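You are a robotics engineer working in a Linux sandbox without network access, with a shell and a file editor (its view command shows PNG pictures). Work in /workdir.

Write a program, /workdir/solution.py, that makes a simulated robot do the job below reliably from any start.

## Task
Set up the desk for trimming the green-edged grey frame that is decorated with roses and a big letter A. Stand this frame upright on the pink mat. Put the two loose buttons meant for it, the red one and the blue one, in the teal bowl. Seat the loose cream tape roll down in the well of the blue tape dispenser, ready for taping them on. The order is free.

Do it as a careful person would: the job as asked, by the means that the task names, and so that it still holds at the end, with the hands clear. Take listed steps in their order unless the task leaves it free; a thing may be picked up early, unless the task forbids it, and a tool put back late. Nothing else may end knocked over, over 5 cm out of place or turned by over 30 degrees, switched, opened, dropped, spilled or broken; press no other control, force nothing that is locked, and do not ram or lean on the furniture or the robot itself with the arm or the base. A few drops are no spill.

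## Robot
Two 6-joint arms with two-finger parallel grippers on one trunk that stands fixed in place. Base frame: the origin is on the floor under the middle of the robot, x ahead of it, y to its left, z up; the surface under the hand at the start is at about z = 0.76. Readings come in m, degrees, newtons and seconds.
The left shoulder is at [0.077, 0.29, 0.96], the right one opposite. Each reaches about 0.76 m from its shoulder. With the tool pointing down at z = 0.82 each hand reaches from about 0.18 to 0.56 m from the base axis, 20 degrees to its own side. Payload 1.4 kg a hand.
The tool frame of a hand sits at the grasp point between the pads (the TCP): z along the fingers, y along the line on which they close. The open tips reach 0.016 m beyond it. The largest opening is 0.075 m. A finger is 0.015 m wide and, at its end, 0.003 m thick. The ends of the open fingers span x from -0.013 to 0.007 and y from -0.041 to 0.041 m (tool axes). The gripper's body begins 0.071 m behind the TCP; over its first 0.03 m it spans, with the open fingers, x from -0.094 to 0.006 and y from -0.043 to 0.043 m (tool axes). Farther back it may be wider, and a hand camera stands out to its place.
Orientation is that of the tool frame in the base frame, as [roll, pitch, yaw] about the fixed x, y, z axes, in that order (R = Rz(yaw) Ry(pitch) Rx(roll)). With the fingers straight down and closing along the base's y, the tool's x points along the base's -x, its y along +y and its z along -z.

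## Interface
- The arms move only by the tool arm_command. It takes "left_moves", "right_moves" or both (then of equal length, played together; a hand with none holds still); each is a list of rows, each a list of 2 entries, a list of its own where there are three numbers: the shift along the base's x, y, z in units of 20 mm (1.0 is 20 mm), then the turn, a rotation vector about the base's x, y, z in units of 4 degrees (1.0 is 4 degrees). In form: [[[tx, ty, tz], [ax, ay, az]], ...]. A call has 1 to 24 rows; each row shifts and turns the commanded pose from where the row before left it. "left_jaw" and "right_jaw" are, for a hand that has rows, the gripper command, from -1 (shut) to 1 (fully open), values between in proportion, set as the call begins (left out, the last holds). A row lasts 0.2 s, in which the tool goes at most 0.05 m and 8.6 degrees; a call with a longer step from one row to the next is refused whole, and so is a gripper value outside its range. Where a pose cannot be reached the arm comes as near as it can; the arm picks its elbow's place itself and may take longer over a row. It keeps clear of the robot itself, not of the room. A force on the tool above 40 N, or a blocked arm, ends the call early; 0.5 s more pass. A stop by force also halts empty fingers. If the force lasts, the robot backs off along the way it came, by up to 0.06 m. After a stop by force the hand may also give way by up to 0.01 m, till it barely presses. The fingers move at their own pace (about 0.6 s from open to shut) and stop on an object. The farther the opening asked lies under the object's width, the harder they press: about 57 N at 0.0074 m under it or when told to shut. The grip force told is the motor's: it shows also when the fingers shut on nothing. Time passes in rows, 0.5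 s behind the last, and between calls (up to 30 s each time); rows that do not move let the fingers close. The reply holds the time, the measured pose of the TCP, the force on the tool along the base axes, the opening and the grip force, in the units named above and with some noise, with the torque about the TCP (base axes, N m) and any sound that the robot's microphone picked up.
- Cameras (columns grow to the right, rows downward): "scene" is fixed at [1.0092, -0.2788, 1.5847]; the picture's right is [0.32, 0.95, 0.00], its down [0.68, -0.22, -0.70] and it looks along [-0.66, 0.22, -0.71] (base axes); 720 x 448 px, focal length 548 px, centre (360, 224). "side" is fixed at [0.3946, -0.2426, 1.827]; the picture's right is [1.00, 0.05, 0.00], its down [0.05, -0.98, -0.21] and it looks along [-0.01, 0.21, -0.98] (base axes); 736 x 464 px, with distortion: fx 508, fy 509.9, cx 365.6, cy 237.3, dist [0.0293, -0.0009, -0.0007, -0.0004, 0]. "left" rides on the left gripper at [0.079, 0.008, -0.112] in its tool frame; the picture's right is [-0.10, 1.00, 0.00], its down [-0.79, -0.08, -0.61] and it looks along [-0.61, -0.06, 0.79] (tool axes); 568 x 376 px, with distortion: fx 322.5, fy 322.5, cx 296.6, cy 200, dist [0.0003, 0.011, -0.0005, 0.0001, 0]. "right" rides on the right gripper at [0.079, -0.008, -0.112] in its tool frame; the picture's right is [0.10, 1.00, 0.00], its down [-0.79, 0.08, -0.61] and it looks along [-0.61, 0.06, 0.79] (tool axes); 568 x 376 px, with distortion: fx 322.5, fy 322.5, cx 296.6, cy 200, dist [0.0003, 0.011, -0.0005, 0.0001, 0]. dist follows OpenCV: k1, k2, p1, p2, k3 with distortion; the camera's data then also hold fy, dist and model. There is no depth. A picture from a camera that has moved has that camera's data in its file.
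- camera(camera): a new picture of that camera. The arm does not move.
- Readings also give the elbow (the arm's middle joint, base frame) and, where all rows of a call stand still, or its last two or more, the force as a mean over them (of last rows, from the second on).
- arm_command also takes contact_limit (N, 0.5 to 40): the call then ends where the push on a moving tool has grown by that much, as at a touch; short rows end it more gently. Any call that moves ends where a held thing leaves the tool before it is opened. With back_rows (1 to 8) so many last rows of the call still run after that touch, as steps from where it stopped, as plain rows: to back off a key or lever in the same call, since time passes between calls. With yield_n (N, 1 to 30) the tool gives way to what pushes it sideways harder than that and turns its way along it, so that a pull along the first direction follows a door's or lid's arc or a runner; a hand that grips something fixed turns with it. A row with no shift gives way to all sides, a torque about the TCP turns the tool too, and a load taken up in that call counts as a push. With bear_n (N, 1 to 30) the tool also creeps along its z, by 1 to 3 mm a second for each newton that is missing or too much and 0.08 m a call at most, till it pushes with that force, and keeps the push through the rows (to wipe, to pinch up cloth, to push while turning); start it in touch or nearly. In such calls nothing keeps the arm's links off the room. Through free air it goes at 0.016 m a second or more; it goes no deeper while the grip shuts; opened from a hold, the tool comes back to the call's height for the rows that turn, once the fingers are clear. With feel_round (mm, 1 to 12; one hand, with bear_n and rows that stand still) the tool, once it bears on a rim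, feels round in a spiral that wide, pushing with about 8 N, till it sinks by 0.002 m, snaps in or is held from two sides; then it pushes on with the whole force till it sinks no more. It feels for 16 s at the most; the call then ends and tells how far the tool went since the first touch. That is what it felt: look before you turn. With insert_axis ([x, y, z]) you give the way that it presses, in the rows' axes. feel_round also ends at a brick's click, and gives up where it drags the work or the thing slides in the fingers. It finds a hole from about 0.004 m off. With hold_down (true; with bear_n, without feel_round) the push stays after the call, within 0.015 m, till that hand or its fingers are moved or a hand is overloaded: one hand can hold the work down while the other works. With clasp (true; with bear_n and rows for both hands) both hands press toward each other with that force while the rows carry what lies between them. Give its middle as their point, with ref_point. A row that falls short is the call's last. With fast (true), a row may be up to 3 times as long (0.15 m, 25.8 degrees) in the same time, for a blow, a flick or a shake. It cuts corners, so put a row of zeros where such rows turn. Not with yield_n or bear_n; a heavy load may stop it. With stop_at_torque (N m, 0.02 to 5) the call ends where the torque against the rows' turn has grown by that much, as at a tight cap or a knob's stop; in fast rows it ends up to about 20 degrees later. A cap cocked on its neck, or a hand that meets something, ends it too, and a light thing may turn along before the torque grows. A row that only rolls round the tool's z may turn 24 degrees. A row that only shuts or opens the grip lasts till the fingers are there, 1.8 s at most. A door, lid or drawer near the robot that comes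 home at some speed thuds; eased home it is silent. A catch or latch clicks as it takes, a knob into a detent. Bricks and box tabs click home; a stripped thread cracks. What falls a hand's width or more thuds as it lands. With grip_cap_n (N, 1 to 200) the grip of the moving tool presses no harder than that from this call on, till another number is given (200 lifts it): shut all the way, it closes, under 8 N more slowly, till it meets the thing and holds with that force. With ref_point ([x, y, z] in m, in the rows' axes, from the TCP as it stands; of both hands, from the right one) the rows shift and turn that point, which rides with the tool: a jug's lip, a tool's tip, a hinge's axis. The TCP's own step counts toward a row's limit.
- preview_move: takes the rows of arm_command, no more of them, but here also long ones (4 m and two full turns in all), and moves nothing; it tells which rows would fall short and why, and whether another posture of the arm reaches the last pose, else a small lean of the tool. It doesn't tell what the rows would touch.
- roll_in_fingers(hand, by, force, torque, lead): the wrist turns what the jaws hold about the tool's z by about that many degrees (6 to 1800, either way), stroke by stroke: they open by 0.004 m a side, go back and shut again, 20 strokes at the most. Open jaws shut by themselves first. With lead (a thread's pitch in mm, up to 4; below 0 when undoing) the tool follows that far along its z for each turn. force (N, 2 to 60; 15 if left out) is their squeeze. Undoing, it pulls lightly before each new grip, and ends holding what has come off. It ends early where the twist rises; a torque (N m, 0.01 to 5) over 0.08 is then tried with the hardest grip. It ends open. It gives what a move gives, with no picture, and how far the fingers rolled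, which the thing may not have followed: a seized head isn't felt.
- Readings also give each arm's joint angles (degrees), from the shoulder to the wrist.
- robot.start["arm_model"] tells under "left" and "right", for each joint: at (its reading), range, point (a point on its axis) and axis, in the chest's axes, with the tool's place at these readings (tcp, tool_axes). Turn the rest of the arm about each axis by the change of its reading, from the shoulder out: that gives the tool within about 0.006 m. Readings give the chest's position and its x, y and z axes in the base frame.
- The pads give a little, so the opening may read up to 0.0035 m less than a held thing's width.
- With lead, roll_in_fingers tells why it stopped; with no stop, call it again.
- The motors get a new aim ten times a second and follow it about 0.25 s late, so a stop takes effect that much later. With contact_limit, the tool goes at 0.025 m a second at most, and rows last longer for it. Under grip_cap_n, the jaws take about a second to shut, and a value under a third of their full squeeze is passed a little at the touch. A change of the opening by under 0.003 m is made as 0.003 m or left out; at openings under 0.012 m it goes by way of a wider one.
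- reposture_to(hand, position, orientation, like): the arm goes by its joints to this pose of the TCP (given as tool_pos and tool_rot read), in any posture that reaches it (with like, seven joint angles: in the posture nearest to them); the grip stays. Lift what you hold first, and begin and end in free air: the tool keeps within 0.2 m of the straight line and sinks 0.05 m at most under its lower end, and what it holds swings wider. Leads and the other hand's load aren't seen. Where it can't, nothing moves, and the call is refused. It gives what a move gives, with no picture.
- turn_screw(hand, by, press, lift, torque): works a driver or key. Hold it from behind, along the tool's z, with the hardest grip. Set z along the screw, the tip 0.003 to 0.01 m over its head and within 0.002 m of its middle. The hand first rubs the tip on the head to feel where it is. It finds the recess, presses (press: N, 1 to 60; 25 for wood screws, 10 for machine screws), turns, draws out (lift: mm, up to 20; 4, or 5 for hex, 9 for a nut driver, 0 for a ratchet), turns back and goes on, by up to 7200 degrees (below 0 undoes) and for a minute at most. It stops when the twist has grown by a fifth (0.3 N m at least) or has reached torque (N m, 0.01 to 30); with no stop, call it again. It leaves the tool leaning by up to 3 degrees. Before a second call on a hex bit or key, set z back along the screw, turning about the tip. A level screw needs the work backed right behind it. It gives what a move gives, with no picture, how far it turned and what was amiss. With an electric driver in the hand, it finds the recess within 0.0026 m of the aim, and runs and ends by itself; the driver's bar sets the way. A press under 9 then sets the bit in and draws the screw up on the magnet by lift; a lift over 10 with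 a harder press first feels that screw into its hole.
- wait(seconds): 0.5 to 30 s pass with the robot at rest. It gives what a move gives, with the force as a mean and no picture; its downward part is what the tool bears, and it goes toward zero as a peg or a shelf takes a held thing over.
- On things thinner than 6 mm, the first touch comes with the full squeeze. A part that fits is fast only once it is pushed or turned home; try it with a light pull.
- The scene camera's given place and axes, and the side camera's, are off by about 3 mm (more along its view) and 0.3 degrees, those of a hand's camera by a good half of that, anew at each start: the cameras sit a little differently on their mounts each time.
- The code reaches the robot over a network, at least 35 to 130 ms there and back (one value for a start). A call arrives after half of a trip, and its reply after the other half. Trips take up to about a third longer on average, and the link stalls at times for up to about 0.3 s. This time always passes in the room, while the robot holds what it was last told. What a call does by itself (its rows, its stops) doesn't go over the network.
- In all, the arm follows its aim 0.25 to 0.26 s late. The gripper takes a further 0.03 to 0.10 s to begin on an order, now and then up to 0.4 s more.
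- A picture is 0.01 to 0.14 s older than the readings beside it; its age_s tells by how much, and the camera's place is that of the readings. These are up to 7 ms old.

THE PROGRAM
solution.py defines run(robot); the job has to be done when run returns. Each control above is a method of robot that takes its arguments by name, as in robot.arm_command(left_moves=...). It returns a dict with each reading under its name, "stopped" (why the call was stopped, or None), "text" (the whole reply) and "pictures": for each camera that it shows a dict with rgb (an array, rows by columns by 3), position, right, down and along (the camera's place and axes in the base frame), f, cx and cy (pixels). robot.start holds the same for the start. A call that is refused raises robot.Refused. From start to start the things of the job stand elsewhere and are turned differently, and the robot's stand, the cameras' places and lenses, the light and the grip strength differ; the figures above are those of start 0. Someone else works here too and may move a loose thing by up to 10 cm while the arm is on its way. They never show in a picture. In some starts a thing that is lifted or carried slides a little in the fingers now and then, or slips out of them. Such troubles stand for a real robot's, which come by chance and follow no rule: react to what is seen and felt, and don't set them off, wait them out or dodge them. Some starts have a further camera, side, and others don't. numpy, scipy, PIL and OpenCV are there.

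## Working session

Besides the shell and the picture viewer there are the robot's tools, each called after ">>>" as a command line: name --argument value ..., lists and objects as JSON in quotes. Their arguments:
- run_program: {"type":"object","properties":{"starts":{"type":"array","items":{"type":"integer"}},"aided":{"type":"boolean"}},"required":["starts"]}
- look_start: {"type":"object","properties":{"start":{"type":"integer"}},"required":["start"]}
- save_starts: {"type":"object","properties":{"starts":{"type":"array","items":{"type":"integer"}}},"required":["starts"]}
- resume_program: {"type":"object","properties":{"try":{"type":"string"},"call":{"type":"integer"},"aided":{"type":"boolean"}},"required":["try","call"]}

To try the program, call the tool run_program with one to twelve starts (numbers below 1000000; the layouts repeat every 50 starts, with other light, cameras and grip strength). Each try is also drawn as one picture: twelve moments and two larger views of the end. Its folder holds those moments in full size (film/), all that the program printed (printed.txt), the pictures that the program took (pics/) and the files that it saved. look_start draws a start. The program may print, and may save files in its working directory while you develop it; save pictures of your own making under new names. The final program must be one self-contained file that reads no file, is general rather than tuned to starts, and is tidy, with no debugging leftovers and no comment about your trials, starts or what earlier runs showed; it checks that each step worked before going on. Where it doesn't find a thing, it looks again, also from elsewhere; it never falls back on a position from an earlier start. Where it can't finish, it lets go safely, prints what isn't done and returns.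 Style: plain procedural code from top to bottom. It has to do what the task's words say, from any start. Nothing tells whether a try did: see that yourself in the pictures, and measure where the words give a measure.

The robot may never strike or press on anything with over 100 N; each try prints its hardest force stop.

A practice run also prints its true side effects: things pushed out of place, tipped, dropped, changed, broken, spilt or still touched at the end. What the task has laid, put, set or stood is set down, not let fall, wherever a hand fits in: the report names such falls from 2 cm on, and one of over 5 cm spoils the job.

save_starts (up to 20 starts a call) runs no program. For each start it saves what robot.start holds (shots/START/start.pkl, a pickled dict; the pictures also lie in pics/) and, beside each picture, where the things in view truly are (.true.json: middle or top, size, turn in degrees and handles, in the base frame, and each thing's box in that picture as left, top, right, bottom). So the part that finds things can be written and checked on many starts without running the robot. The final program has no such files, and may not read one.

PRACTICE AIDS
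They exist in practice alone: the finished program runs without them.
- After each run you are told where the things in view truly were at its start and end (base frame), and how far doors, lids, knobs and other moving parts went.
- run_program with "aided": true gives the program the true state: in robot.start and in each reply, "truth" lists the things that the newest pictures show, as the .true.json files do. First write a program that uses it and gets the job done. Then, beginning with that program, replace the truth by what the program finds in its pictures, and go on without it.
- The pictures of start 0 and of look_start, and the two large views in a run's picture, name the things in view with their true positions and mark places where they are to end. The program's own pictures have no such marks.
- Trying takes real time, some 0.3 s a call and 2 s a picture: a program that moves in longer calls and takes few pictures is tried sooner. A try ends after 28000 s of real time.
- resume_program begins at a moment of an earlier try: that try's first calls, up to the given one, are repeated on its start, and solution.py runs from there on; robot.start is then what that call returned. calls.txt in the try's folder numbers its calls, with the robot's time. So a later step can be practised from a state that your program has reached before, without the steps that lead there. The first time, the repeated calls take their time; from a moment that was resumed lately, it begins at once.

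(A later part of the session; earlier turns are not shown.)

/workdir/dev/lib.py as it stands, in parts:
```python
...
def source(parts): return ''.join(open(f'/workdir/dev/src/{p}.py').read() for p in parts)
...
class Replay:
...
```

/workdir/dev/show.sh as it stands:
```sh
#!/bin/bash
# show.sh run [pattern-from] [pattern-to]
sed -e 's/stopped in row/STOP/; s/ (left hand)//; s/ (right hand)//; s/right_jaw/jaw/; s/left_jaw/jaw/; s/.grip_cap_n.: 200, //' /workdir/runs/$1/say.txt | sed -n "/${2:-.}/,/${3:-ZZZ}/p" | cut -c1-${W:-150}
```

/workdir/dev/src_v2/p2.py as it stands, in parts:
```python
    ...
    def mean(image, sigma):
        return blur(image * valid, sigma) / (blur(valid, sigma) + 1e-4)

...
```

>>> run_program --starts '[0,1,5,6]' --aided true

```text
start 0: the program ran to its end; ended at 313 s after 197 calls; force stops 0; side effects: none; picture: runs/017_start0/film.png
truly, at the start (base frame, m): decorated letter frame middle [0.359, 0.203, 0.829], turned 79.0 degrees; pink craft mat middle [0.658, -0.05, 0.761], turned -103.0 degrees; button middle [0.264, 0.121, 0.762], turned -127.0 degrees; bead bowl middle [0.431, -0.289, 0.783], turned -86.0 degrees; button middle [0.296, -0.176, 0.762], turned 26.0 degrees; tape roll middle [0.475, 0.113, 0.785], turned 49.0 degrees; tape dispenser well top [0.457, -0.11, 0.77], turned -90.0 degrees; frame strut middle [0.312, 0.208, 0.8], turned to 59.5 degrees (shut 0.0, open 60.0); tape strip middle [0.415, -0.11, 0.816], turned -90.0 degrees; tape dispenser middle [0.45, -0.11, 0.788], turned -90.0 degrees; ink pad middle [0.59, 0.28, 0.768], turned -90.0 degrees; middle desk drawer middle [0.431, -0.05, 0.653], slid to 0.0 (shut 0.0, open 0.32); chipboard scrap middle [0.54, -0.251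, 0.761], turned -65.0 degrees; rubber stamp middle [0.55, 0.39, 0.774], turned -90.0 degrees
truly, at the end (base frame, m): decorated letter frame middle [0.659, 0.003, 0.831], turned 81.0 degrees; pink craft mat middle [0.658, -0.05, 0.761], turned -103.0 degrees; button middle [0.429, -0.289, 0.769], turned -36.0 degrees; bead bowl middle [0.431, -0.289, 0.783], turned -86.0 degrees; button middle [0.426, -0.291, 0.772], turned 12.0 degrees; tape roll middle [0.458, -0.11, 0.795], turned 90.0 degrees; tape dispenser well top [0.457, -0.11, 0.77], turned -90.0 degrees; hole press lever middle [0.566, -0.46, 0.895], turned to -0.0 degrees (shut 0.0, open 30.0)
truly, parts that move: frame strut turns from 0 (shut) to 60 (open) degrees: 59.5 at the start, 59.4 to 59.9 on the way, 59.4 at the end; middle desk drawer slides from 0 (shut) to 320 (open) mm: 0 at the start, 0 to 0 on the way, 0 at the end; hole press lever turns from 0 (shut) to 30 (open) degrees: -0 at the start, -0 to -0 on the way, -0 at the end; hole press pin slides from 0 (shut) to 22 (open) mm: -0 at the start, -0 to -0 on the way, -0 at the end; left desk drawer slides from 0 (shut) to 320 (open) mm: 0 at the start, 0 to 0 on the way, 0 at the end
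Done.

start 1: the program ran to its end; ended at 301 s after 177 calls; force stops 0; side effects: none; picture: runs/017_start1/film.png
truly, at the start (base frame, m): decorated letter frame middle [0.425, 0.215, 0.829], turned -179.0 degrees; pink craft mat middle [0.658, 0.0, 0.761], turned -103.0 degrees; button middle [0.348, 0.126, 0.762], turned -154.0 degrees; bead bowl middle [0.402, -0.335, 0.783], turned 166.0 degrees; button middle [0.295, -0.116, 0.762], turned -7.0 degrees; tape roll middle [0.414, 0.086, 0.785], turned -14.0 degrees; tape dispenser well top [0.457, -0.06, 0.77], turned -90.0 degrees; tape strip middle [0.415, -0.06, 0.816], turned -90.0 degrees; tape dispenser middle [0.45, -0.06, 0.788], turned -90.0 degrees; rubber stamp middle [0.55, 0.44, 0.774], turned -90.0 degrees; chipboard scrap middle [0.54, -0.201, 0.761], turned -65.0 degrees; frame strut middle [0.43, 0.167, 0.8], turned to 59.5 degrees (shut 0.0, open 60.0); wooden plaque middle [0.565, 0.56, 0.766], turned -87.0 degrees; hole press lever middle [0.566, -0.41, 0.895], turned to -0.0 degrees (shut 0.0, open 30.0); chipboard scrap middle [0.532, -0.329, 0.761], turned -20.0 degrees; ink pad middle [0.59, 0.33, 0.768], turned -90.0 degrees
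truly, at the end (base frame, m): decorated letter frame middle [0.637, 0.058, 0.831], turned 141.0 degrees; pink craft mat middle [0.658, 0.0, 0.761], turned -103.0 degrees; bead bowl middle [0.402, -0.335, 0.783], turned 166.0 degrees; button middle [0.404, -0.338, 0.772], turned -22.0 degrees; tape roll middle [0.458, -0.061, 0.795], turned -90.0 degrees; tape dispenser well top [0.457, -0.06, 0.77], turned -90.0 degrees; hole press lever middle [0.566, -0.41, 0.895], turned to -0.0 degrees (shut 0.0, open 30.0); embosser crank middle [0.543, -0.69, 0.872], turned to 0.0 degrees (shut 0.0, open 720.0)
truly, parts that move: frame strut turns from 0 (shut) to 60 (open) degrees: 59.5 at the start, 59.2 to 59.9 on the way, 59.2 at the end; hole press lever turns from 0 (shut) to 30 (open) degrees: -0 at the start, -0 to -0 on the way, -0 at the end; middle desk drawer slides from 0 (shut) to 320 (open) mm: 0 at the start, 0 to 0 on the way, 0 at the end; embosser crank turns from 0 (shut) to 720 (open) degrees: 0 at the start, 0 to 0 on the way, 0 at the end; hole press pin slides from 0 (shut) to 22 (open) mm: -0 at the start, -0 to -0 on the way, -0 at the end
Done.

start 5: the program ran to its end; ended at 372 s after 210 calls; force stops 0; side effects: none; picture: runs/017_start5/film.png
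truly, at the start (base frame, m): decorated letter frame middle [0.486, 0.263, 0.829], turned 19.0 degrees; pink craft mat middle [0.758, -0.1, 0.761], turned -103.0 degrees; button middle [0.398, -0.047, 0.762], turned -172.0 degrees; bead bowl middle [0.416, -0.298, 0.783], turned 6.0 degrees; button middle [0.426, -0.121, 0.762], turned -30.0 degrees; tape roll middle [0.535, 0.003, 0.785], turned -48.0 degrees; tape dispenser well top [0.557, -0.16, 0.77], turned -90.0 degrees; tape strip middle [0.515, -0.16, 0.816], turned -90.0 degrees; frame strut middle [0.466, 0.306, 0.8], turned to 59.5 degrees (shut 0.0, open 60.0); tape dispenser middle [0.55, -0.16, 0.788], turned -90.0 degrees; chipboard scrap middle [0.64, -0.301, 0.761], turned -65.0 degrees; left desk drawer middle [0.532, 0.45, 0.653], slid to 0.0 (shut 0.0, open 0.32); middle desk drawer middle [0.531, -0.1, 0.653], slid to 0.0 (shut 0.0, open 0.32); rubber stamp middle [0.65, 0.34, 0.774], turned -90.0 degrees; chipboard scrap middle [0.632, -0.43, 0.761], turned -20.0 degrees; wooden plaque middle [0.665, 0.46, 0.766], turned -87.0 degrees
truly, at the end (base frame, m): decorated letter frame middle [0.732, -0.084, 0.831], turned 8.0 degrees; pink craft mat middle [0.758, -0.1, 0.761], turned -103.0 degrees; bead bowl middle [0.416, -0.298, 0.783], turned 6.0 degrees; button middle [0.415, -0.298, 0.772], turned 179.0 degrees; tape roll middle [0.557, -0.161, 0.795], turned -90.0 degrees; tape dispenser well top [0.557, -0.16, 0.77], turned -90.0 degrees
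truly, parts that move: frame strut turns from 0 (shut) to 60 (open) degrees: 59.5 at the start, 59.5 to 59.9 on the way, 59.8 at the end; left desk drawer slides from 0 (shut) to 320 (open) mm: 0 at the start, 0 to 0 on the way, 0 at the end; middle desk drawer slides from 0 (shut) to 320 (open) mm: 0 at the start, 0 to 0 on the way, 0 at the end; hole press lever turns from 0 (shut) to 30 (open) degrees: -0 at the start, -0 to -0 on the way, -0 at the end
Done.

start 6: the program ran to its end; ended at 468 s after 250 calls; force stops 0; side effects: none; picture: runs/017_start6/film.png
truly, at the start (base frame, m): decorated letter frame middle [0.414, 0.386, 0.829], turned 13.0 degrees; pink craft mat middle [0.708, 0.05, 0.761], turned -103.0 degrees; button middle [0.442, 0.237, 0.762], turned 107.0 degrees; bead bowl middle [0.399, -0.204, 0.783], turned 141.0 degrees; button middle [0.43, -0.087, 0.762], turned 66.0 degrees; tape roll middle [0.49, 0.114, 0.785], turned 159.0 degrees; tape dispenser well top [0.507, -0.01, 0.77], turned -90.0 degrees; frame strut middle [0.4, 0.431, 0.8], turned to 59.5 degrees (shut 0.0, open 60.0); tape strip middle [0.465, -0.01, 0.816], turned -90.0 degrees; tape dispenser middle [0.5, -0.01, 0.788], turned -90.0 degrees; chipboard scrap middle [0.59, -0.151, 0.761], turned -65.0 degrees; middle desk drawer middle [0.481, 0.05, 0.653], slid to 0.0 (shut 0.0, open 0.32); rubber stamp middle [0.6, 0.49, 0.774], turned -90.0 degrees; left desk drawer middle [0.482, 0.6, 0.653], slid to 0.0 (shut 0.0, open 0.32); chipboard scrap middle [0.582, -0.28, 0.761], turned -20.0 degrees
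truly, at the end (base frame, m): decorated letter frame middle [0.709, 0.108, 0.831], turned 69.0 degrees; pink craft mat middle [0.708, 0.05, 0.761], turned -103.0 degrees; button middle [0.396, -0.2, 0.769], turned 175.0 degrees; bead bowl middle [0.399, -0.204, 0.783], turned 140.0 degrees; button middle [0.394, -0.206, 0.772], turned 104.0 degrees; tape roll middle [0.508, -0.01, 0.795], turned 90.0 degrees; tape dispenser well top [0.507, -0.01, 0.77], turned -90.0 degrees
truly, parts that move: frame strut turns from 0 (shut) to 60 (open) degrees: 59.5 at the start, 59.4 to 59.9 on the way, 59.6 at the end; middle desk drawer slides from 0 (shut) to 320 (open) mm: 0 at the start, 0 to 0 on the way, 0 at the end; left desk drawer slides from 0 (shut) to 320 (open) mm: 0 at the start, 0 to 0 on the way, 0 at the end; hole press lever turns from 0 (shut) to 30 (open) degrees: -0 at the start, -0 to -0 on the way, -0 at the end; hole press pin slides from 0 (shut) to 22 (open) mm: -0 at the start, -0 to -0 on the way, -0 at the end
Done.
```

```bash
cd /workdir/dev; for s in 0 1 5 6; do echo == $s; ./show.sh 017_start$s | grep -v '^  ' | grep -E 'PLAN|near|down|blocked|loose|seated|setback|FAILED|cpu|True' | cut -c1-130; done
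```

```text
== 0
PLAN roll left final 7.0 place [ 0.459 -0.114  0.781] skew [30. -0. -0.] q [ 25.  49.  74.  48.  86. -20.] [ 53.  55.  63.  35. 12
down 0.3 [-1.1  0.5 -0.1]
near [-0.1 -2.2 84. ] true [-1. -1. 84.] strip [[0.816, 0.816]]
near [-1.3 -0.1 71.6] true [-1.  0. 72.] strip [[0.816, 0.816]]
down [ 1.8 -2.7 57.4] 5.1 true [ 1. -2. 58.] strip [[0.814, 0.816]]
loose roll [ 459.  -113.4  796.2] yaw 90 err [ 1.  -3.4  1.2] -0.5 [1.54]
seated roll [ 461.  -114.4  795.5] yaw 89 err [ 3.  -4.4  0.5] -0.9 [1.9]
PLAN frame left final 6.7 place [ 0.66  -0.004  0.762] skew [0. 0. 0.] q [ 39. -23. 158.   3.  92. -72.] [ 36.  58.  51.  29.  91.
down 1.5
PLAN red button right final 7.1 place [ 0.431 -0.293  0.776] skew [0. 0. 0.] q [60. 58. 64. 57. 90. 60.] [  8.  35. 102.  43.  91.
TRAVEL FAILED ('left', array([-50., -10.,  80.,  80.,  90.,   0.]), 0.2)
setback
PLAN red button right final 7.1 place [ 0.431 -0.293  0.776] skew [0. 0. 0.] q [60. 55. 69. 54. 90. 74.] [  8.  35. 102.  43.  91.
down -2.7 [-0.6  0.7  2.7]
down -0.2
PLAN blue button right final 7.0 place [ 0.432 -0.295  0.776] skew [0. 0. 0.] q [ 36.  21. 130.  28.  90. -54.] [  8.  35. 103.  4
down -3.7 [0.5 0.3 3.7]
down -0.6
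cpu 42.468832981
== 1
PLAN roll right final 7.7 place [ 0.457 -0.063  0.781] skew [15. -0.  0.] q [ 43.  44.  88.  18.  72. -33.] [ 33.  39.  85.  38. 1
down 0.6 [ 0.5  1.5 -1.1]
near [-1.5 -0.3 84.9] true [-1. -1. 85.] strip [[0.816, 0.816]]
near [-0.5 -1.1 70.2] true [ 0. -1. 70.] strip [[0.816, 0.816]]
down [ 0.5  1.7 49.4] 9.0 true [ 1.  1. 50.] strip [[0.813, 0.817]]
loose roll [456.3 -63.7 796.5] yaw 90 err [-1.7 -2.7  1.5] 0.1 [1.51]
seated roll [458.2 -63.8 795.9] yaw 90 err [ 0.2 -2.8  0.9] -0.2 [1.92]
PLAN frame right final 6.4 place [0.636 0.052 0.762] skew [0. 0. 0.] q [46. 53. 61. 35. 64. 47.] [28. 57. 55. 31. 77. 68.]
down 1.5
PLAN red button right final 6.9 place [ 0.4   -0.339  0.776] skew [0. 0. 0.] q [51. 68. 46. 65. 91. 91.] [  3.  29. 115.  35.  91.
down 3.8 [ 0.7  0.  -3.8]
down 3.4 [ 0.3 -0.5 -3.4]
down -0.2
PLAN blue button right final 7.0 place [ 0.402 -0.34   0.776] skew [0. 0. 0.] q [ 47.  28. 121.  30.  90. -63.] [  2.  29. 115.  3
down 4.2 [ 0.6  0.6 -4.2]
down 3.5 [ 0.2  1.  -3.5]
down 0.6
cpu 43.477747640000004
== 5
PLAN roll right final 7.7 place [ 0.56  -0.165  0.781] skew [-15.   0.  -0.] q [ 31.  51.  75.  22.  84. -14.] [16. 54. 60. 50. 95
down -3.6 [3.6 0.6 1.9]
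near [-0.1  0.2 89.9] true [-1.  1. 90.] strip [[0.816, 0.816]]
near [-0.4  0.1 67.6] true [-1.  0. 67.] strip [[0.815, 0.816]]
down [ 0.1 -0.5 54.2] 4.4 true [ 0.  0. 54.] strip [[0.81, 0.816]]
loose roll [ 558.8 -165.2  796.1] yaw 90 err [ 1.8 -4.2  1.1] -0.3 [1.79]
seated roll [ 557.9 -164.9  795.8] yaw 90 err [ 0.9 -3.9  0.8] 0.2 [1.68]
PLAN red button right final 7.1 place [ 0.418 -0.304  0.776] skew [0. 0. 0.] q [34. 56. 69. 57. 90. 15.] [ -6.  31. 111.  40.  90.
setback
PLAN red button right final 7.0 place [ 0.419 -0.305  0.776] skew [0. 0. 0.] q [38. 66. 49. 55. 92.  3.] [  5.  44.  90.  52.  92.
down 3.1 [-0.4  0.4 -3.1]
down -1.1
PLAN blue button right final 7.0 place [ 0.418 -0.305  0.776] skew [0. 0. 0.] q [ 30.  51.  79.  52.  90. -49.] [ -6.  35. 104.  4
down 0.5 [-1.  -0.6 -0.5]
down 1.0
PLAN frame left final 5.0 place [ 0.732 -0.084  0.762] skew [0. 0. 0.] q [-11.   0. 149. -24.  70.  37.] [27. 67. 40. 15. 93. 55.]
down -2.5
cpu 57.28786616
== 6
PLAN roll right final 7.7 place [ 0.502 -0.011  0.781] skew [-15.   0.  -0.] q [ 43.  56.  63.  25.  76. -25.] [ 37.  53.  60.  47
down 1.1 [-1.   0.2 -0.7]
near [-0.4 -0.5 85.7] true [ 0.  0. 86.] strip [[0.816, 0.816]]
near [-1.3 -0.7 71.8] true [-1.  0. 72.] strip [[0.816, 0.816]]
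down [-0.4  0.7 52.2] 8.4 true [ 0.  1. 53.] strip [[0.81, 0.816]]
loose roll [500.9 -11.5 796.5] yaw 90 err [-7.1 -1.5  1.5] -0.2 [1.97]
seated roll [502.2 -11.1 795.8] yaw 90 err [-5.8 -1.1  0.8] -0.2 [1.9]
PLAN frame left final 6.9 place [0.7   0.108 0.762] skew [0. 0. 0.] q [-38.  25. 103.  55.  49. -20.] [ 20.  53.  61.  29. 105.  9
down -0.6
PLAN red button left final 6.3 place [ 0.392 -0.207  0.776] skew [0. 0. 0.] q [  4.  35. 108.  31.  67. -69.] [ 51.  65.  54.  30.
down 3.2 [-2.   0.1 -2.6]
setback
PLAN red button left final 6.3 place [ 0.392 -0.206  0.776] skew [0. 0. 0.] q [  8.  31. 117.  12.  81. -20.] [ 60.  62.  60.  23.
down 2.9 [-1.5  0.9 -2.5]
setback
PLAN red button left final 6.3 place [ 0.392 -0.206  0.776] skew [0. 0. 0.] q [ 15.  48.  85.  50.  90. -45.] [ 57.  66.  49.  38.
down -1.8 [-0.5  0.7  1.8]
down 1.0
PLAN blue button right final 6.9 place [ 0.391 -0.204  0.776] skew [0. 0. 0.] q [ 33.  40.  96.  31.  83. -45.] [ 19.  26. 116.  3
down -1.2 [0.2 0.3 1.2]
down 0.7
cpu 71.10631476
```

View /workdir/runs/017_start6/film.png

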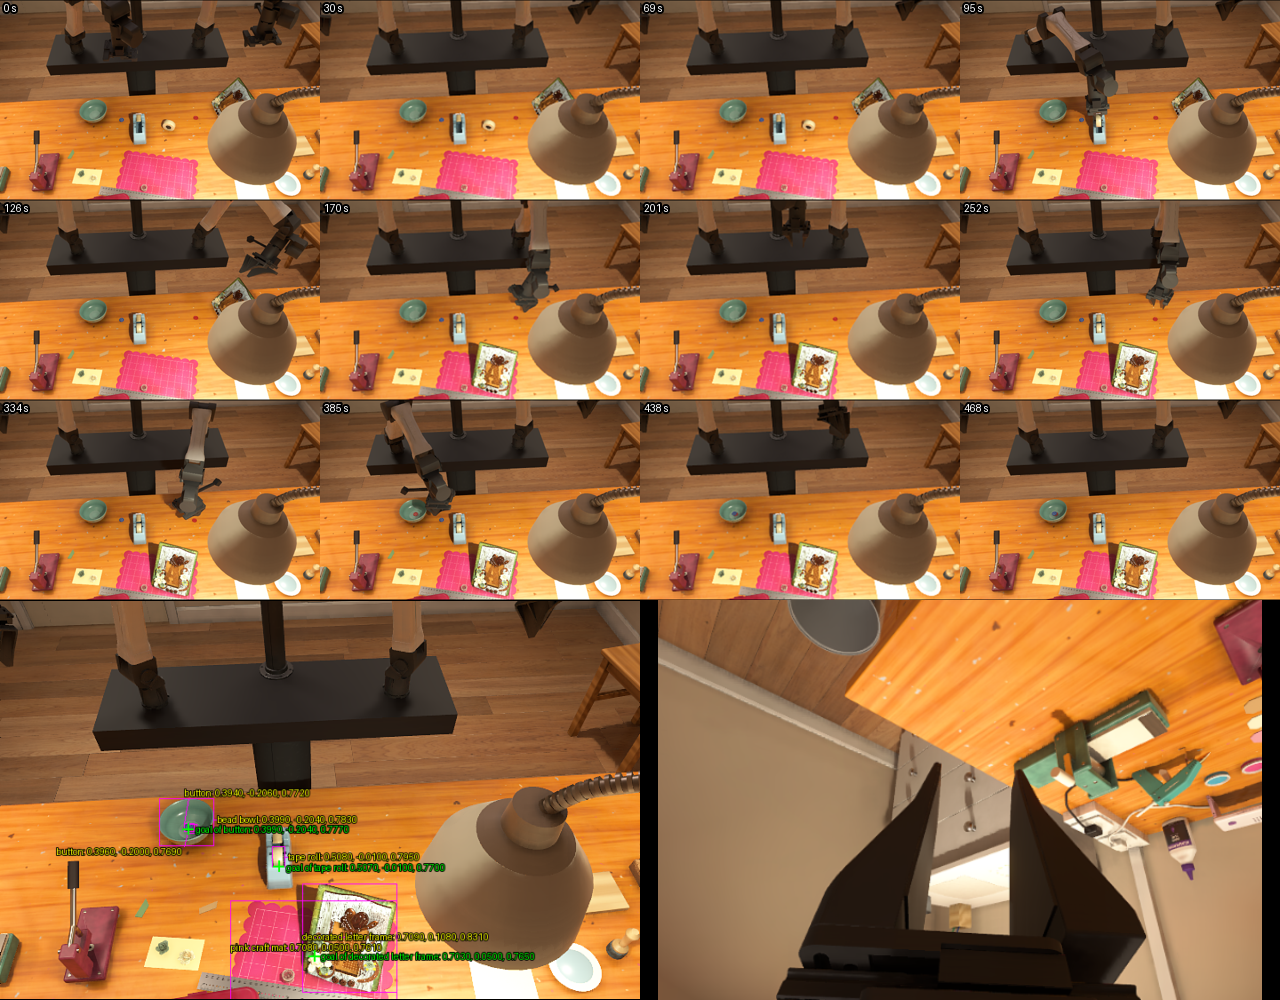

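```bash
cd /workdir/dev; ./show.sh 017_start0 'PLAN frame' 'PLAN blue' | tail -n +18 | head -42; echo ======; ./show.sh 017_start5 'PLAN red' 'setback'| head -30; echo ======; ./show.sh 017_start6 'PLAN red' 'PLAN blue' | head -90
```

```text
  pic#98 l  q=0.27 a=255 chi=2 [-0.6 -0.1 -1.   0.2  0.3 -0.2]
refit dispenser [ 452.1 -114.1  788. ] yaw -0 err [ 2.1 -4.1  0. ] -0.1 [0.97 0.71] False
regauge frame [644.9  -3.  836.1] yaw 79 err [ 2.9 -4.  -0.9] -0.5 [1.41 1.42] [ -1.    0.6  -0.3  29.5 -11.2   9.6]
  #101 t=160.3 l n=8  [0.6135, -0.0425, 0.8985] F [3.8, -1.8, -2.4] gap 0.0118 57.4  
  #102 t=162.0 l n=5  [0.6147, -0.0404, 0.8912] F [5.9, -4.7, -1.7] gap 0.0118 56.9  
  #103 t=163.6 l n=5  [0.6127, -0.0419, 0.8865] F [6.6, -4.3, -1.2] gap 0.0118 56.9  
  #104 t=165.0 l n=4  [0.6133, -0.0399, 0.8866] F [8.7, -6.7, -0.4] gap 0.0115 56.9  
down 1.5
  #105 t=166.3 l n=2 {'jaw': 0.5466666666666669} [0.6162, -0.0407, 0.8892] F [2.1, -2.8, -1.1] gap 0.058 0.1  
  #106 t=169.0 l n=10  [0.5928, -0.0256, 0.9465] F [5.7, -4.0, -0.3] gap 0.058 0.0  
  #107 t=169.8 l n=1  [0.5927, -0.0256, 0.9465] F [6.6, -4.1, -0.1] gap 0.058 0.0  
  pic#108 l  q=0.40 a=513 chi=7 [ 0.1  3.3 -1.2  0.1  0.   0.2]
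refit frame [662.3  -2.4 831. ] yaw 81 err [ 3.3 -5.4  0. ] -0.4 [1.46 1.46] False
PLAN red button right final 7.1 place [ 0.431 -0.293  0.776] skew [0. 0. 0.] q [60. 58. 64. 57. 90. 60.] [  8.  35. 102.  43.  91. -67.]
  #111 t=176.4 l n=24  [0.2467, 0.5007, 1.1444] F [-0.8, -1.2, -2.2] gap 0.058 0.1  
TRAVEL FAILED ('left', array([-50., -10.,  80.,  80.,  90.,   0.]), 0.2)
setback
PLAN red button right final 7.1 place [ 0.431 -0.293  0.776] skew [0. 0. 0.] q [60. 55. 69. 54. 90. 74.] [  8.  35. 102.  43.  91. -67.]
  #112 t=178.0 l n=4  [0.2298, 0.501, 1.1325] F [2.7, 0.1, 4.2] gap 0.058 0.0  
  #113 t=179.0 r n=1 {'jaw': 0.06666666666666665} [0.2306, -0.5041, 1.1291] F [-0.5, -0.4, 0.1] gap 0.04 0.1  
  #114 t=184.5 r n=24  [0.3474, 0.0515, 0.8862] F [-5.1, -3.5, 0.6] gap 0.04 0.1  
  #115 t=186.3 r n=6  [0.2598, 0.1245, 0.8345] F [-5.8, -11.1, -0.3] gap 0.04 0.0  
  #118 t=187.6 r n=1  [0.26, 0.1249, 0.8345] F [-3.6, -5.6, 0.3] gap 0.04 0.0  
  pic#119 r  q=0.55 a=392 chi=8 [ 1.9 -3.1 -3.1 -0.6 -0.  -0.2]
refit red button [266.9 118.  762. ] yaw 0 err [ 2.9 -3.   0. ] [1.81 1.81] False
  #120 t=189.6 r n=5  [0.2589, 0.1289, 0.8203] F [-3.0, -6.0, -0.2] gap 0.04 0.1  
  #121 t=191.6 r n=7  [0.2587, 0.1309, 0.794] F [-0.3, -1.7, 0.7] gap 0.04 0.0  
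  #122 t=192.3 r n=1  [0.2586, 0.1309, 0.794] F [-0.2, -2.6, 2.2] gap 0.04 0.0  
  pic#123 r  q=0.38 a=164 chi=1 [-0.1 -0.7 -1.5 -0.2 -0.2 -0.1]
refit red button [266.6 117.9 762. ] yaw 0 err [ 2.6 -3.1  0. ] [1.48 1.48] False
  #124 t=194.2 r n=5  [0.2601, 0.1317, 0.785] F [-0.2, -0.3, 1.5] gap 0.04 0.1  
  #125 t=195.7 r n=4  [0.2591, 0.132, 0.782] F [1.3, -0.1, 2.7] gap 0.04 0.4  
  #126 t=197.1 r n=4  [0.2597, 0.1316, 0.782] F [1.5, 2.1, 3.8] gap 0.04 0.0  
  #127 t=198.5 r n=4  [0.259, 0.132, 0.7821] F [3.9, 3.9, 3.8] gap 0.04 0.1  
  #128 t=199.9 r n=4  [0.2596, 0.1316, 0.7823] F [2.4, 4.0, 4.3] gap 0.04 0.1  
down -2.7 [-0.6  0.7  2.7]
  #129 t=201.1 r n=2 {'jaw': -1.0} [0.2587, 0.1277, 0.7814] F [-2.1, -4.4, 4.0] gap 0.0202 57.2  
took red button right
  #130 t=203.5 r n=9  [0.2597, 0.1261, 0.8246] F [0.3, 0.0, -1.7] gap 0.0202 57.1  
  #131 t=209.4 r n=24  [0.4286, -0.2802, 0.8444] F [2.1, 1.4, 0.0] gap 0.0202 57.2  
  #132 t=210.4 r n=2  [0.4284, -0.287, 0.8431] F [-4.2, 0.0, 0.2] gap 0.0202 57.4  
  #133 t=211.2 r n=1  [0.4285, -0.287, 0.8431] F [-3.9, -0.7, -0.1] gap 0.0202 57.0  
======
PLAN red button right final 7.1 place [ 0.418 -0.304  0.776] skew [0. 0. 0.] q [34. 56. 69. 57. 90. 15.] [ -6.  31. 111.  40.  90.  94.]
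  #68 t=122.9 r n=1 {'jaw': 0.06666666666666665} [0.5295, -0.1626, 0.8838] F [5.1, 0.5, 0.0] gap 0.04 0.0  
  #69 t=125.3 r n=9  [0.4051, -0.0518, 0.8324] F [0.6, 0.2, 0.9] gap 0.04 0.1  
  #72 t=126.5 r n=1  [0.405, -0.0518, 0.8324] F [2.1, 0.0, 1.1] gap 0.04 0.1  
  pic#73 r  q=0.71 a=475 chi=5 [ 1.2 -2.   0.7  0.1 -0.4  0.2]
refit red button [399.5 -52.5 762. ] yaw 0 err [ 1.5 -5.5  0. ] [1.88 1.88] False
  #74 t=128.7 r n=6  [0.403, -0.0491, 0.8132] F [0.2, -0.7, 1.6] gap 0.04 0.1  
  #75 t=130.7 r n=7  [0.4016, -0.0487, 0.7846] F [-0.2, -0.2, 1.2] gap 0.04 0.0  
  #76 t=131.5 r n=1  [0.4015, -0.0487, 0.7845] F [-0.5, -0.7, 1.5] gap 0.04 0.1  
  pic#77 r  q=0.62 a=220 chi=1 [-0.  -1.4 -0.6  0.3 -0.2  0.1]
refit red button [399.1 -47.6 762. ] yaw 0 err [-26.9  73.4   0. ] [0.29 0.63] False
setback
PLAN red button right final 7.0 place [ 0.419 -0.305  0.776] skew [0. 0. 0.] q [38. 66. 49. 55. 92.  3.] [  5.  44.  90.  52.  92. -30.]
  #98 t=195.8 r n=1 {'jaw': 0.06666666666666665} [0.231, -0.5025, 1.1295] F [-1.5, 2.0, -3.1] gap 0.04 0.1  
  #99 t=201.2 r n=24  [0.4649, -0.0213, 0.8415] F [-2.3, -2.2, 0.6] gap 0.04 0.1  
  #100 t=202.4 r n=3  [0.4527, 0.0032, 0.828] F [-6.3, -5.5, 0.0] gap 0.04 0.0  
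  #103 t=204.5 r n=5  [0.4526, 0.0033, 0.828] F [-5.1, -2.7, 1.3] gap 0.04 0.0  
  pic#104 r  q=0.80 a=736 chi=2 [ 0.6 -2.8  0.5  0.1  0.1  0.1]
refit red button [462.5   6.6 762. ] yaw 0 err [ 1.5 -6.4  0. ] [1.85 1.85] False
  #105 t=206.8 r n=6  [0.4558, 0.0038, 0.8081] F [-2.6, -2.5, 1.3] gap 0.04 0.1  
  #106 t=208.9 r n=7  [0.4623, 0.0085, 0.7852] F [-4.4, -3.6, 2.0] gap 0.04 0.2  
  #107 t=210.5 r n=5  [0.462, 0.0087, 0.7849] F [-2.1, -1.5, 1.8] gap 0.04 0.0  
  pic#108 r  q=0.73 a=412 chi=2 [-0.6  1.2  1.  -0.2  0.1  0. ]
refit red button [462.3   6.3 762. ] yaw 0 err [ 1.3 -6.7  0. ] [1.83 1.83] False
  #109 t=212.3 r n=4  [0.4597, 0.0056, 0.7803] F [6.8, 5.0, 0.4] gap 0.04 0.0  
  #110 t=213.8 r n=4  [0.4622, 0.007, 0.7808] F [-0.8, -1.4, 0.1] gap 0.04 0.0  
  #111 t=215.4 r n=5  [0.461, 0.0072, 0.7769] F [6.1, 3.9, 5.6] gap 0.04 0.1  
down 3.1 [-0.4  0.4 -3.1]
  #112 t=216.6 r n=2 {'jaw': -1.0} [0.4606, 0.0079, 0.7769] F [4.0, 2.9, 3.5] gap 0.0202 59.2  
took red button right
======
PLAN red button left final 6.3 place [ 0.392 -0.207  0.776] skew [0. 0. 0.] q [  4.  35. 108.  31.  67. -69.] [ 51.  65.  54.  30.  65. -31.]
  #95 t=162.7 l n=1 {'jaw': 0.06666666666666665} [0.6109, 0.0809, 0.9211] F [5.4, -1.8, -0.1] gap 0.0403 0.1  
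  #96 t=168.4 l n=24  [0.4561, 0.2323, 0.8609] F [2.9, -0.9, 1.9] gap 0.0403 0.0  
  #97 t=170.2 l n=6  [0.4277, 0.2682, 0.821] F [-0.2, -1.0, 1.7] gap 0.0403 0.0  
  #100 t=171.4 l n=1  [0.4277, 0.2682, 0.8209] F [-0.9, -0.6, 1.2] gap 0.0403 0.2  
  pic#101 l  q=0.53 a=509 chi=8 [-2.3 -3.8  2.7  0.3 -0.2  0. ]
refit red button [436.6 238.2 762. ] yaw 0 err [-5.4  1.2  0. ] [1.98 1.98] False
  #102 t=173.6 l n=6  [0.4341, 0.2625, 0.8045] F [-0.1, 0.1, 1.8] gap 0.0403 0.0  
  #103 t=175.6 l n=7  [0.4393, 0.2508, 0.7831] F [-0.4, 1.7, 1.0] gap 0.0403 0.0  
  #104 t=176.4 l n=1  [0.4393, 0.2508, 0.7831] F [0.6, -0.1, 1.6] gap 0.0403 0.2  
  pic#105 l  q=0.64 a=418 chi=2 [-0.6  1.2  1.1  0.   0.   0.2]
refit red button [435.7 238.3 762. ] yaw 0 err [-6.3  1.3  0. ] [1.76 1.76] False
  #106 t=178.1 l n=4  [0.4354, 0.2498, 0.7813] F [0.7, -0.6, 1.2] gap 0.0403 0.0  
  #107 t=179.7 l n=4  [0.4373, 0.2491, 0.7808] F [-1.6, 0.4, 0.9] gap 0.0403 0.1  
  #108 t=181.3 l n=5  [0.4376, 0.249, 0.7752] F [-4.0, 0.8, 4.5] gap 0.0403 0.1  
down 3.2 [-2.   0.1 -2.6]
  #109 t=182.5 l n=2 {'jaw': -1.0} [0.4431, 0.2487, 0.7759] F [-2.2, -0.4, 3.7] gap 0.0 40.5  
took red button left
setback
  #110 t=183.7 l n=2 {'jaw': 0.06666666666666665} [0.447, 0.2489, 0.7754] F [-1.8, 1.7, 2.8] gap 0.0399 0.0  
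  #111 t=186.3 l n=10  [0.4368, 0.2702, 0.8223] F [1.0, -0.6, -1.7] gap 0.0399 0.1  
  #112 t=191.3 l n=22  [0.2292, 0.5027, 1.1297] F [2.0, 1.5, 1.3] gap 0.0399 0.0  
  #113 t=195.5 l n=18  [0.3724, 0.3021, 1.1171] F [-0.3, 0.1, 0.5] gap 0.0399 0.1  
  pic#114 l  q=0.76 a=1944 chi=5 [-3.2  1.2 -1.3  0.1 -0.   0.2]
  #115 t=201.4 l n=24  [0.3088, 0.0857, 1.0697] F [-2.4, 3.1, -2.7] gap 0.0399 0.1  
  pic#116 l  q=0.77 a=2127 chi=2 [-0.4 -0.2  0.5  0.1 -0.3  0.2]
  #117 t=206.7 l n=21  [0.3039, 0.2657, 1.1099] F [1.1, -2.0, 3.0] gap 0.0399 0.0  
  pic#118 l  q=0.70 a=2183 chi=3 [ 0.8 -0.9  1.4 -0.3  0.1 -0.2]
  #119 t=212.7 l n=24  [0.2409, 0.4875, 1.1237] F [-2.6, -3.9, -6.1] gap 0.0399 0.1  
  #120 t=214.1 l n=4  [0.2302, 0.5048, 1.1291] F [-1.4, -2.8, -4.3] gap 0.0399 0.0  
  #121 t=218.3 r n=18  [0.3746, -0.3009, 1.1178] F [0.4, -0.9, 2.2] gap 0.036 0.0  
  pic#122 r  q=0.92 a=2116 chi=1 [-1.8  1.1  0.2 -0.1  0.1 -0. ]
  #123 t=224.2 r n=24  [0.3097, -0.0856, 1.0697] F [-2.0, -2.5, -2.6] gap 0.036 0.1  
  pic#124 r  q=0.85 a=2570 chi=1 [ 0.1 -1.1  0.9  0.1 -0.1 -0.1]
  #125 t=229.5 r n=21  [0.3035, -0.2649, 1.1099] F [0.4, 2.2, 2.5] gap 0.036 0.0  
  pic#126 r  q=0.79 a=2270 chi=7 [ 0.2  0.3 -0.3  0.6 -0.2  0.5]
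  #127 t=235.5 r n=24  [0.243, -0.4878, 1.1248] F [-1.8, 3.2, -5.2] gap 0.036 0.1  
  #128 t=236.9 r n=4  [0.2311, -0.5044, 1.1298] F [-0.5, 1.0, -2.7] gap 0.036 0.1  
find frame [704.5 106.9 831. ] yaw 69 err [-4.5 -1.1  0. ] -0.1 [1.51 1.68]
find dispenser [494.6 -11.1 788. ] yaw -0 [1.38 1.59]
find bowl [ 391.8 -206.5  783. ] yaw 0 err [-7.2 -2.5  0. ] [2.04 2.24]
find roll [502.5 -11.  794.2] yaw 90 err [-5.5 -1.  -0.8] -0.1 [0.79 2.05]
find red button [443.  232.8 762. ] yaw 0 err [-6.  -0.2  0. ] [ 1.75 -0.02]
find blue button [423.8 -88.  762. ] yaw 0 err [-6.2 -1.   0. ] [2.08 0.01 2.28]
PLAN red button left final 6.3 place [ 0.392 -0.206  0.776] skew [0. 0. 0.] q [  8.  31. 117.  12.  81. -20.] [ 60.  62.  60.  23. 108.  24.]
  #131 t=247.3 l n=1 {'jaw': 0.06666666666666665} [0.2303, 0.5056, 1.13] F [-0.6, -2.4, -1.7] gap 0.0399 0.0  
  #132 t=252.0 l n=20  [0.4169, 0.249, 0.8212] F [-4.0, 1.7, 1.2] gap 0.0399 0.0  
  #135 t=253.2 l n=1  [0.417, 0.249, 0.8212] F [-3.2, 0.7, 0.3] gap 0.0399 0.1  
  pic#136 l  q=0.74 a=671 chi=2 [-0.9 -0.4  1.9  0.2 -0.1  0.2]
refit red button [442.2 234.  762. ] yaw 0 err [-6.8  1.   0. ] [1.76 1.76] False
  #137 t=255.2 l n=5  [0.4259, 0.2465, 0.8041] F [-3.3, 1.4, 0.8] gap 0.0399 0.0  
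  #138 t=257.2 l n=7  [0.4401, 0.2396, 0.7811] F [-2.4, 1.0, 1.4] gap 0.0399 0.0  
  #139 t=258.0 l n=1  [0.4402, 0.2396, 0.7811] F [-2.2, 0.2, 1.2] gap 0.0399 0.1  
  pic#140 l  q=0.69 a=423 chi=1 [ 0.  -0.1  0.9  0.1  0.   0.1]
refit red button [441.9 234.1 762. ] yaw 0 err [-7.1  1.1  0. ] [1.78 1.78] False
  #141 t=259.7 l n=4  [0.4387, 0.2394, 0.781] F [-0.5, 0.7, 0.8] gap 0.0399 0.1  
  #142 t=261.1 l n=4  [0.4362, 0.2389, 0.7805] F [-1.3, -0.7, 0.2] gap 0.0399 0.2  
  #143 t=262.7 l n=5  [0.4384, 0.2397, 0.7738] F [-1.9, -0.3, 5.5] gap 0.0399 0.1  
down 2.9 [-1.5  0.9 -2.5]
  #144 t=263.9 l n=2 {'jaw': -1.0} [0.4389, 0.2396, 0.7737] F [-2.5, 0.3, 4.6] gap 0.0 42.7  
took red button left
setback
  #145 t=265.1 l n=2 {'jaw': 0.06666666666666665} [0.4408, 0.2417, 0.7743] F [-1.5, 0.4, 4.1] gap 0.0399 0.1  
  #146 t=267.7 l n=10  [0.4199, 0.2523, 0.8234] F [4.5, -1.0, -1.6] gap 0.0399 0.1  
  #147 t=271.5 l n=16  [0.2302, 0.5062, 1.1288] F [0.6, -1.7, -3.2] gap 0.0399 0.1  
  #148 t=275.7 l n=18  [0.3734, 0.3, 1.1189] F [0.8, 1.8, 2.2] gap 0.0399 0.0  
  pic#149 l  q=0.76 a=1956 chi=4 [-2.8  1.1 -1.6  0.1 -0.   0.1]
  #150 t=281.6 l n=24  [0.309, 0.087, 1.0693] F [-2.6, 2.7, -2.8] gap 0.0399 0.1  
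  pic#151 l  q=0.76 a=2122 chi=1 [-0.5 -0.2  0.   0.1 -0.2  0.2]
  #152 t=286.9 l n=21  [0.3035, 0.2647, 1.1094] F [0.5, -2.6, 1.8] gap 0.0399 0.1  
  pic#153 l  q=0.69 a=2182 chi=4 [ 1.3 -1.1  0.9 -0.3  0.2 -0.3]
  #154 t=292.9 l n=24  [0.2412, 0.4875, 1.1237] F [-0.8, -1.8, -3.1] gap 0.0399 0.0  
  #155 t=294.2 l n=4  [0.2296, 0.5044, 1.1281] F [-0.3, -2.1, -2.6] gap 0.0399 0.0  
  #156 t=298.4 r n=18  [0.3741, -0.3007, 1.1198] F [0.9, -1.2, 2.3] gap 0.036 0.1  
  pic#157 r  q=0.91 a=2112 chi=2 [-2.   1.3 -0.5 -0.1  0.1 -0. ]
  #158 t=304.4 r n=24  [0.31, -0.0859, 1.0691] F [-3.0, -2.9, -2.6] gap 0.036 0.0  
  pic#159 r  q=0.85 a=2576 chi=1 [-0.1 -1.4  0.6  0.  -0.  -0.1]
  #160 t=309.7 r n=21  [0.3043, -0.2646, 1.1101] F [1.0, 2.0, 0.9] gap 0.036 0.0  
  pic#161 r  q=0.79 a=2293 chi=6 [ 0.5  0.2  0.3  0.5 -0.1  0.4]
  #162 t=315.7 r n=24  [0.2427, -0.4871, 1.1238] F [0.1, 0.5, -1.2] gap 0.036 0.0  
  #163 t=317.1 r n=4  [0.2321, -0.5041, 1.1292] F [-1.2, 2.0, -3.1] gap 0.036 0.0  
find frame [704.6 107.1 831. ] yaw 69 err [-4.4 -0.9  0. ] -0.2 [1.52 1.7 ]
find dispenser [494.8 -11.  788. ] yaw -0 [0.94 1.59]
find bowl [ 391.7 -206.4  783. ] yaw 0 err [-7.3 -2.4  0. ] [2.04 2.24]
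find roll [502.9 -10.9 794.3] yaw 90 err [-5.1 -0.9 -0.7] -0.4 [0.79 2.05]
find red button [449.1 228.3 762. ] yaw 0 err [-5.9 -0.7  0. ] [ 1.69 -0.02]
find blue button [423.9 -88.1 762. ] yaw 0 err [-6.1 -1.1  0. ] [2.09 0.01 2.29]
PLAN red button left final 6.3 place [ 0.392 -0.206  0.776] skew [0. 0. 0.] q [ 15.  48.  85.  50.  90. -45.] [ 57.  66.  49.  38. 103.  54.]
  #166 t=327.6 l n=1 {'jaw': 0.06666666666666665} [0.2298, 0.505, 1.1289] F [0.0, -1.3, -1.7] gap 0.0399 0.0  
  #167 t=333.1 l n=24  [0.4521, 0.2356, 0.8392] F [0.3, 0.1, 1.6] gap 0.0399 0.0  
```

```bash
cd /workdir/dev; cat > t50.py <<'EOF'
# replay RUN with own source; print tool pose at every closing on a button
from lib import *
for run in sys.argv[1:]:
    g={}; exec(compile(open(f'/workdir/runs/{run}/source.py').read(),'src','exec'),g)
    R=Replay(run); sf=g['set_fingers']; plans=[]
    g['note']=lambda tag,*a: plans.append(a[0]) if tag=='plan' else None
    def set_fingers(hand,opening,rows=1,**o):
        if opening==0 and 'button' in plans[-1]['name']:
            def show(tag):
                T=g['tool'](hand); B=g['things'][plans[-1]['name']]; h=g['gap'](hand)/2
                c=g['carry'](T,g['block']([-0.004,0.007],[-h,h],[0.016]))-B[:3,3]
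                fw=np.cross([0,0,1],T[:3,1]); fw/=np.linalg.norm(fw)
                print(run,R.i,tag,'tilt %.0f'%np.degrees(np.arcsin(T[2,0])),'roll %.1f'%np.degrees(np.arcsin(T[2,1])),'z',(c[:,2]*1e3).round(1),'fw',(c@fw*1e3).round(1),'side %.1f'%(c.mean(0)@T[:3,1]*1e3),'gap',2*h,'Fz',g['state']['reply'][hand+'_contact_force'][2])
            show('before'); r=sf(hand,opening,rows,**o); show('after '); return r
        return sf(hand,opening,rows,**o)
    g['set_fingers']=set_fingers
    try: g['run'](R)
    except Done as e: print('diverged',e)
EOF
(python3 t50.py 017_start6 017_start0 > ../tmp/a.txt &  python3 t50.py 017_start1 017_start5 > ../tmp/b.txt; wait); cat ../tmp/a.txt ../tmp/b.txt; python3 t47.py 017_start0 110 112 2>&1 | tail -8
```

```text
017_start6 108 before tilt -25 roll -0.5 z [ 3.6  3.2 -1.  -1.4] fw [-1. -1.  9.  9.] side -0.0 gap 0.0403 Fz 4.5
017_start6 109 after  tilt -25 roll 0.6 z [ 4.2  4.2 -0.5 -0.5] fw [-2.3 -2.3  7.7  7.7] side 4.9 gap 0.0 Fz 3.7
017_start6 143 before tilt -24 roll -0.2 z [ 3.   2.9 -1.4 -1.5] fw [-0.5 -0.5  9.6  9.6] side 0.9 gap 0.0399 Fz 5.5
017_start6 144 after  tilt -24 roll -0.1 z [ 2.7  2.7 -1.7 -1.7] fw [-1.  -1.   9.1  9.1] side 0.7 gap 0.0 Fz 4.6
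017_start6 180 before tilt 0 roll 0.6 z [-2.1 -1.6 -2.  -1.6] fw [-5.3 -5.3  5.7  5.7] side 0.9 gap 0.0399 Fz 4.8
017_start6 181 after  tilt 1 roll 0.0 z [-2.  -2.  -1.9 -1.8] fw [-4.2 -4.2  6.8  6.8] side -4.1 gap 0.0203 Fz 5.0
017_start6 212 before tilt -12 roll -0.3 z [-0.9 -1.1 -3.1 -3.3] fw [-1.2 -1.2  9.6  9.6] side 0.2 gap 0.0403 Fz 4.1
017_start6 213 after  tilt -12 roll 0.1 z [-0.7 -0.6 -3.  -2.9] fw [-1.6 -1.6  9.2  9.2] side 1.6 gap 0.0203 Fz 3.6
Done.
017_start0 128 before tilt -0 roll 0.9 z [-3.  -2.4 -3.1 -2.4] fw [-5.7 -5.7  5.3  5.3] side 1.0 gap 0.04 Fz 4.3
017_start0 129 after  tilt -0 roll 0.0 z [-3.5 -3.5 -3.5 -3.5] fw [-5.3 -5.3  5.7  5.7] side -3.2 gap 0.0202 Fz 4.0
017_start0 160 before tilt 0 roll 0.0 z [-3.7 -3.7 -3.7 -3.7] fw [-4.5 -4.5  6.5  6.5] side 0.3 gap 0.0403 Fz 5.6
017_start0 161 after  tilt 0 roll 0.1 z [-3.7 -3.7 -3.7 -3.7] fw [-4.1 -4.1  6.9  6.9] side 0.6 gap 0.0204 Fz 5.9
Done.
017_start1 108 before tilt 0 roll -0.1 z [3.4 3.3 3.5 3.4] fw [-4.6 -4.6  6.4  6.4] side -0.5 gap 0.0404 Fz 8.4
017_start1 109 after  tilt 1 roll -0.2 z [3.5 3.5 3.7 3.6] fw [-4.9 -4.9  6.1  6.1] side -1.0 gap 0.0208 Fz 8.6
017_start1 139 before tilt 0 roll 0.3 z [3.3 3.5 3.4 3.6] fw [-4.7 -4.7  6.3  6.3] side 1.1 gap 0.0396 Fz 14.7
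017_start1 140 after  tilt 1 roll 0.2 z [3.8 3.9 3.9 4. ] fw [-4.8 -4.8  6.2  6.2] side 1.0 gap 0.0208 Fz 13.8
Done.
017_start5 111 before tilt -12 roll -0.8 z [3.6 3.1 1.3 0.7] fw [-1.  -1.   9.8  9.8] side 0.2 gap 0.04 Fz 5.6
017_start5 112 after  tilt -12 roll -0.8 z [3.5 3.2 1.2 0.9] fw [-0.9 -0.9  9.9  9.9] side 1.1 gap 0.0202 Fz 3.5
017_start5 141 before tilt -1 roll -0.4 z [0.7 0.4 0.6 0.3] fw [-6.1 -6.1  4.9  4.9] side -0.7 gap 0.0403 Fz 4.6
017_start5 142 after  tilt -0 roll -0.2 z [0.2 0.2 0.1 0.1] fw [-6.1 -6.1  4.9  4.9] side 0.9 gap 0.0202 Fz 4.8
Done.
111 24 da [-81.1 -49.6   5.0  63.4  -0.8  77.5] dq [-81.0 -50.2   5.7  62.9  -0.1  76.8] a-q [  0.1  -0.3  -0.4   0.5  -0.1   0.5] p [246.7 500.7 1144.4] tr-p [211.3 -610.7 -349.4] -2.2 
112 4 da [ -6.1  -5.2   8.6  -4.9  -5.8  -2.7] dq [ -5.8  -5.2   8.0  -4.2  -5.5  -1.8] a-q [ -0.2  -0.4   0.2  -0.2  -0.5  -0.5] p [229.8 501.0 1132.5] tr-p [228.2 -611.0 -337.5] 4.2 
[-50.1 -10.0  80.6  79.8  90.0  -0.3]
```

```bash
cd /workdir/dev; cat > t51.py <<'EOF'
from lib import *
run,call=sys.argv[1],int(sys.argv[2])
g={}; exec(compile(open(f'/workdir/runs/{run}/source.py').read(),'src','exec'),g)
R=Replay(run); s0=g['send']
def send(hand,aims,**o):
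    i=R.i; a0=g['arms'][hand]['aim']; r=s0(hand,aims,**o)
    if i<call<=R.i: print(a0); print(aims.round(1)); print(r,g['joints'](hand),g['state']['reply']['text'][:900]); raise Done
    return r
g['send']=send
try: g['run'](R)
except Done: pass
EOF
python3 t51.py 017_start0 111
```

```text
[ 36.937  44.164  68.28   22.714  94.852 -73.783]
[[ 35.7  43.5  68.4  23.6  94.6 -72.9]
 [ 33.3  42.1  68.8  25.5  94.1 -71. ]
 [ 29.8  39.9  69.3  27.8  93.8 -68. ]
 [ 26.2  37.7  69.8  30.2  93.6 -65. ]
 [ 22.6  35.4  70.3  32.6  93.4 -61.9]
 [ 18.9  33.1  70.8  35.   93.2 -58.7]
 [ 15.2  30.7  71.4  37.5  93.  -55.5]
 [ 11.3  28.3  71.9  40.   92.8 -52.2]
 [  7.4  25.9  72.5  42.6  92.5 -48.9]
 [  3.5  23.4  73.1  45.2  92.3 -45.6]
 [ -0.4  20.9  73.6  47.7  92.1 -42.2]
 [ -4.2  18.5  74.2  50.3  91.9 -38.9]
 [ -8.1  16.1  74.8  52.9  91.7 -35.6]
 [-12.   13.6  75.3  55.4  91.5 -32.3]
 [-15.8  11.2  75.9  58.   91.3 -29. ]
 [-19.7   8.8  76.5  60.5  91.  -25.7]
 [-23.5   6.4  77.   63.1  90.8 -22.4]
 [-27.4   4.   77.6  65.6  90.6 -19.1]
 [-31.2   1.6  78.1  68.1  90.4 -15.9]
 [-35.   -0.8  78.7  70.7  90.2 -12.6]
 [-38.8  -3.2  79.2  73.2  90.   -9.4]
 [-42.6  -5.6  79.8  75.7  89.8  -6.1]
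 [-46.4  -8.   80.3  78.2  89.6  -2.9]
 [-48.9  -9.7  80.4  79.6  89.6  -0.8]
 [-50.2 -10.5  80.3  80.3  89.6   0.3]
 [-50.2 -10.5  80.3  80.3  89.6   0.3]]
False [-44.2  -5.3  71.8  84.6  95.4   2.4] time: 176.4
left_tool_pos: [0.2467, 0.5007, 1.1444]
left_tool_rot: [175.9, 29.1, -133.1]
left_contact_force: [-0.8, -1.2, -2.2]
left_torque: [0.07, 0.03, -0.01]
left_finger_gap: 0.058
left_grasp_force: 0.1
left_joint angles: [-44.2, -5.3, 0.0, 71.8, 84.6, 95.4, 2.4]
left_elbow: [0.057, 0.2968, 1.223]
right_tool_pos: [0.2304, -0.5043, 1.129]
right_tool_rot: [179.7, 29.5, 129.6]
right_contact_force: [-0.8, 0.3, -0.4]
right_torque: [-0.08, 0.01, 0.0]
right_finger_gap: 0.075
right_grasp_force: 0.0
right_joint angles: [-50.4, -9.6, 0.0, 79.8, 80.3, 89.7, 0.0]
right_elbow: [0.045, -0.2812, 1.22]
left joints allow a turn about the tool's z of: [130.0, -120.0]
chest position: [-0.0001, -0.0001, 0.96]
chest axes: [[1.0, 0.0, 0.0], [0.0, 1.0, 0.0], [0.0, 0.0, 1.0]]
```

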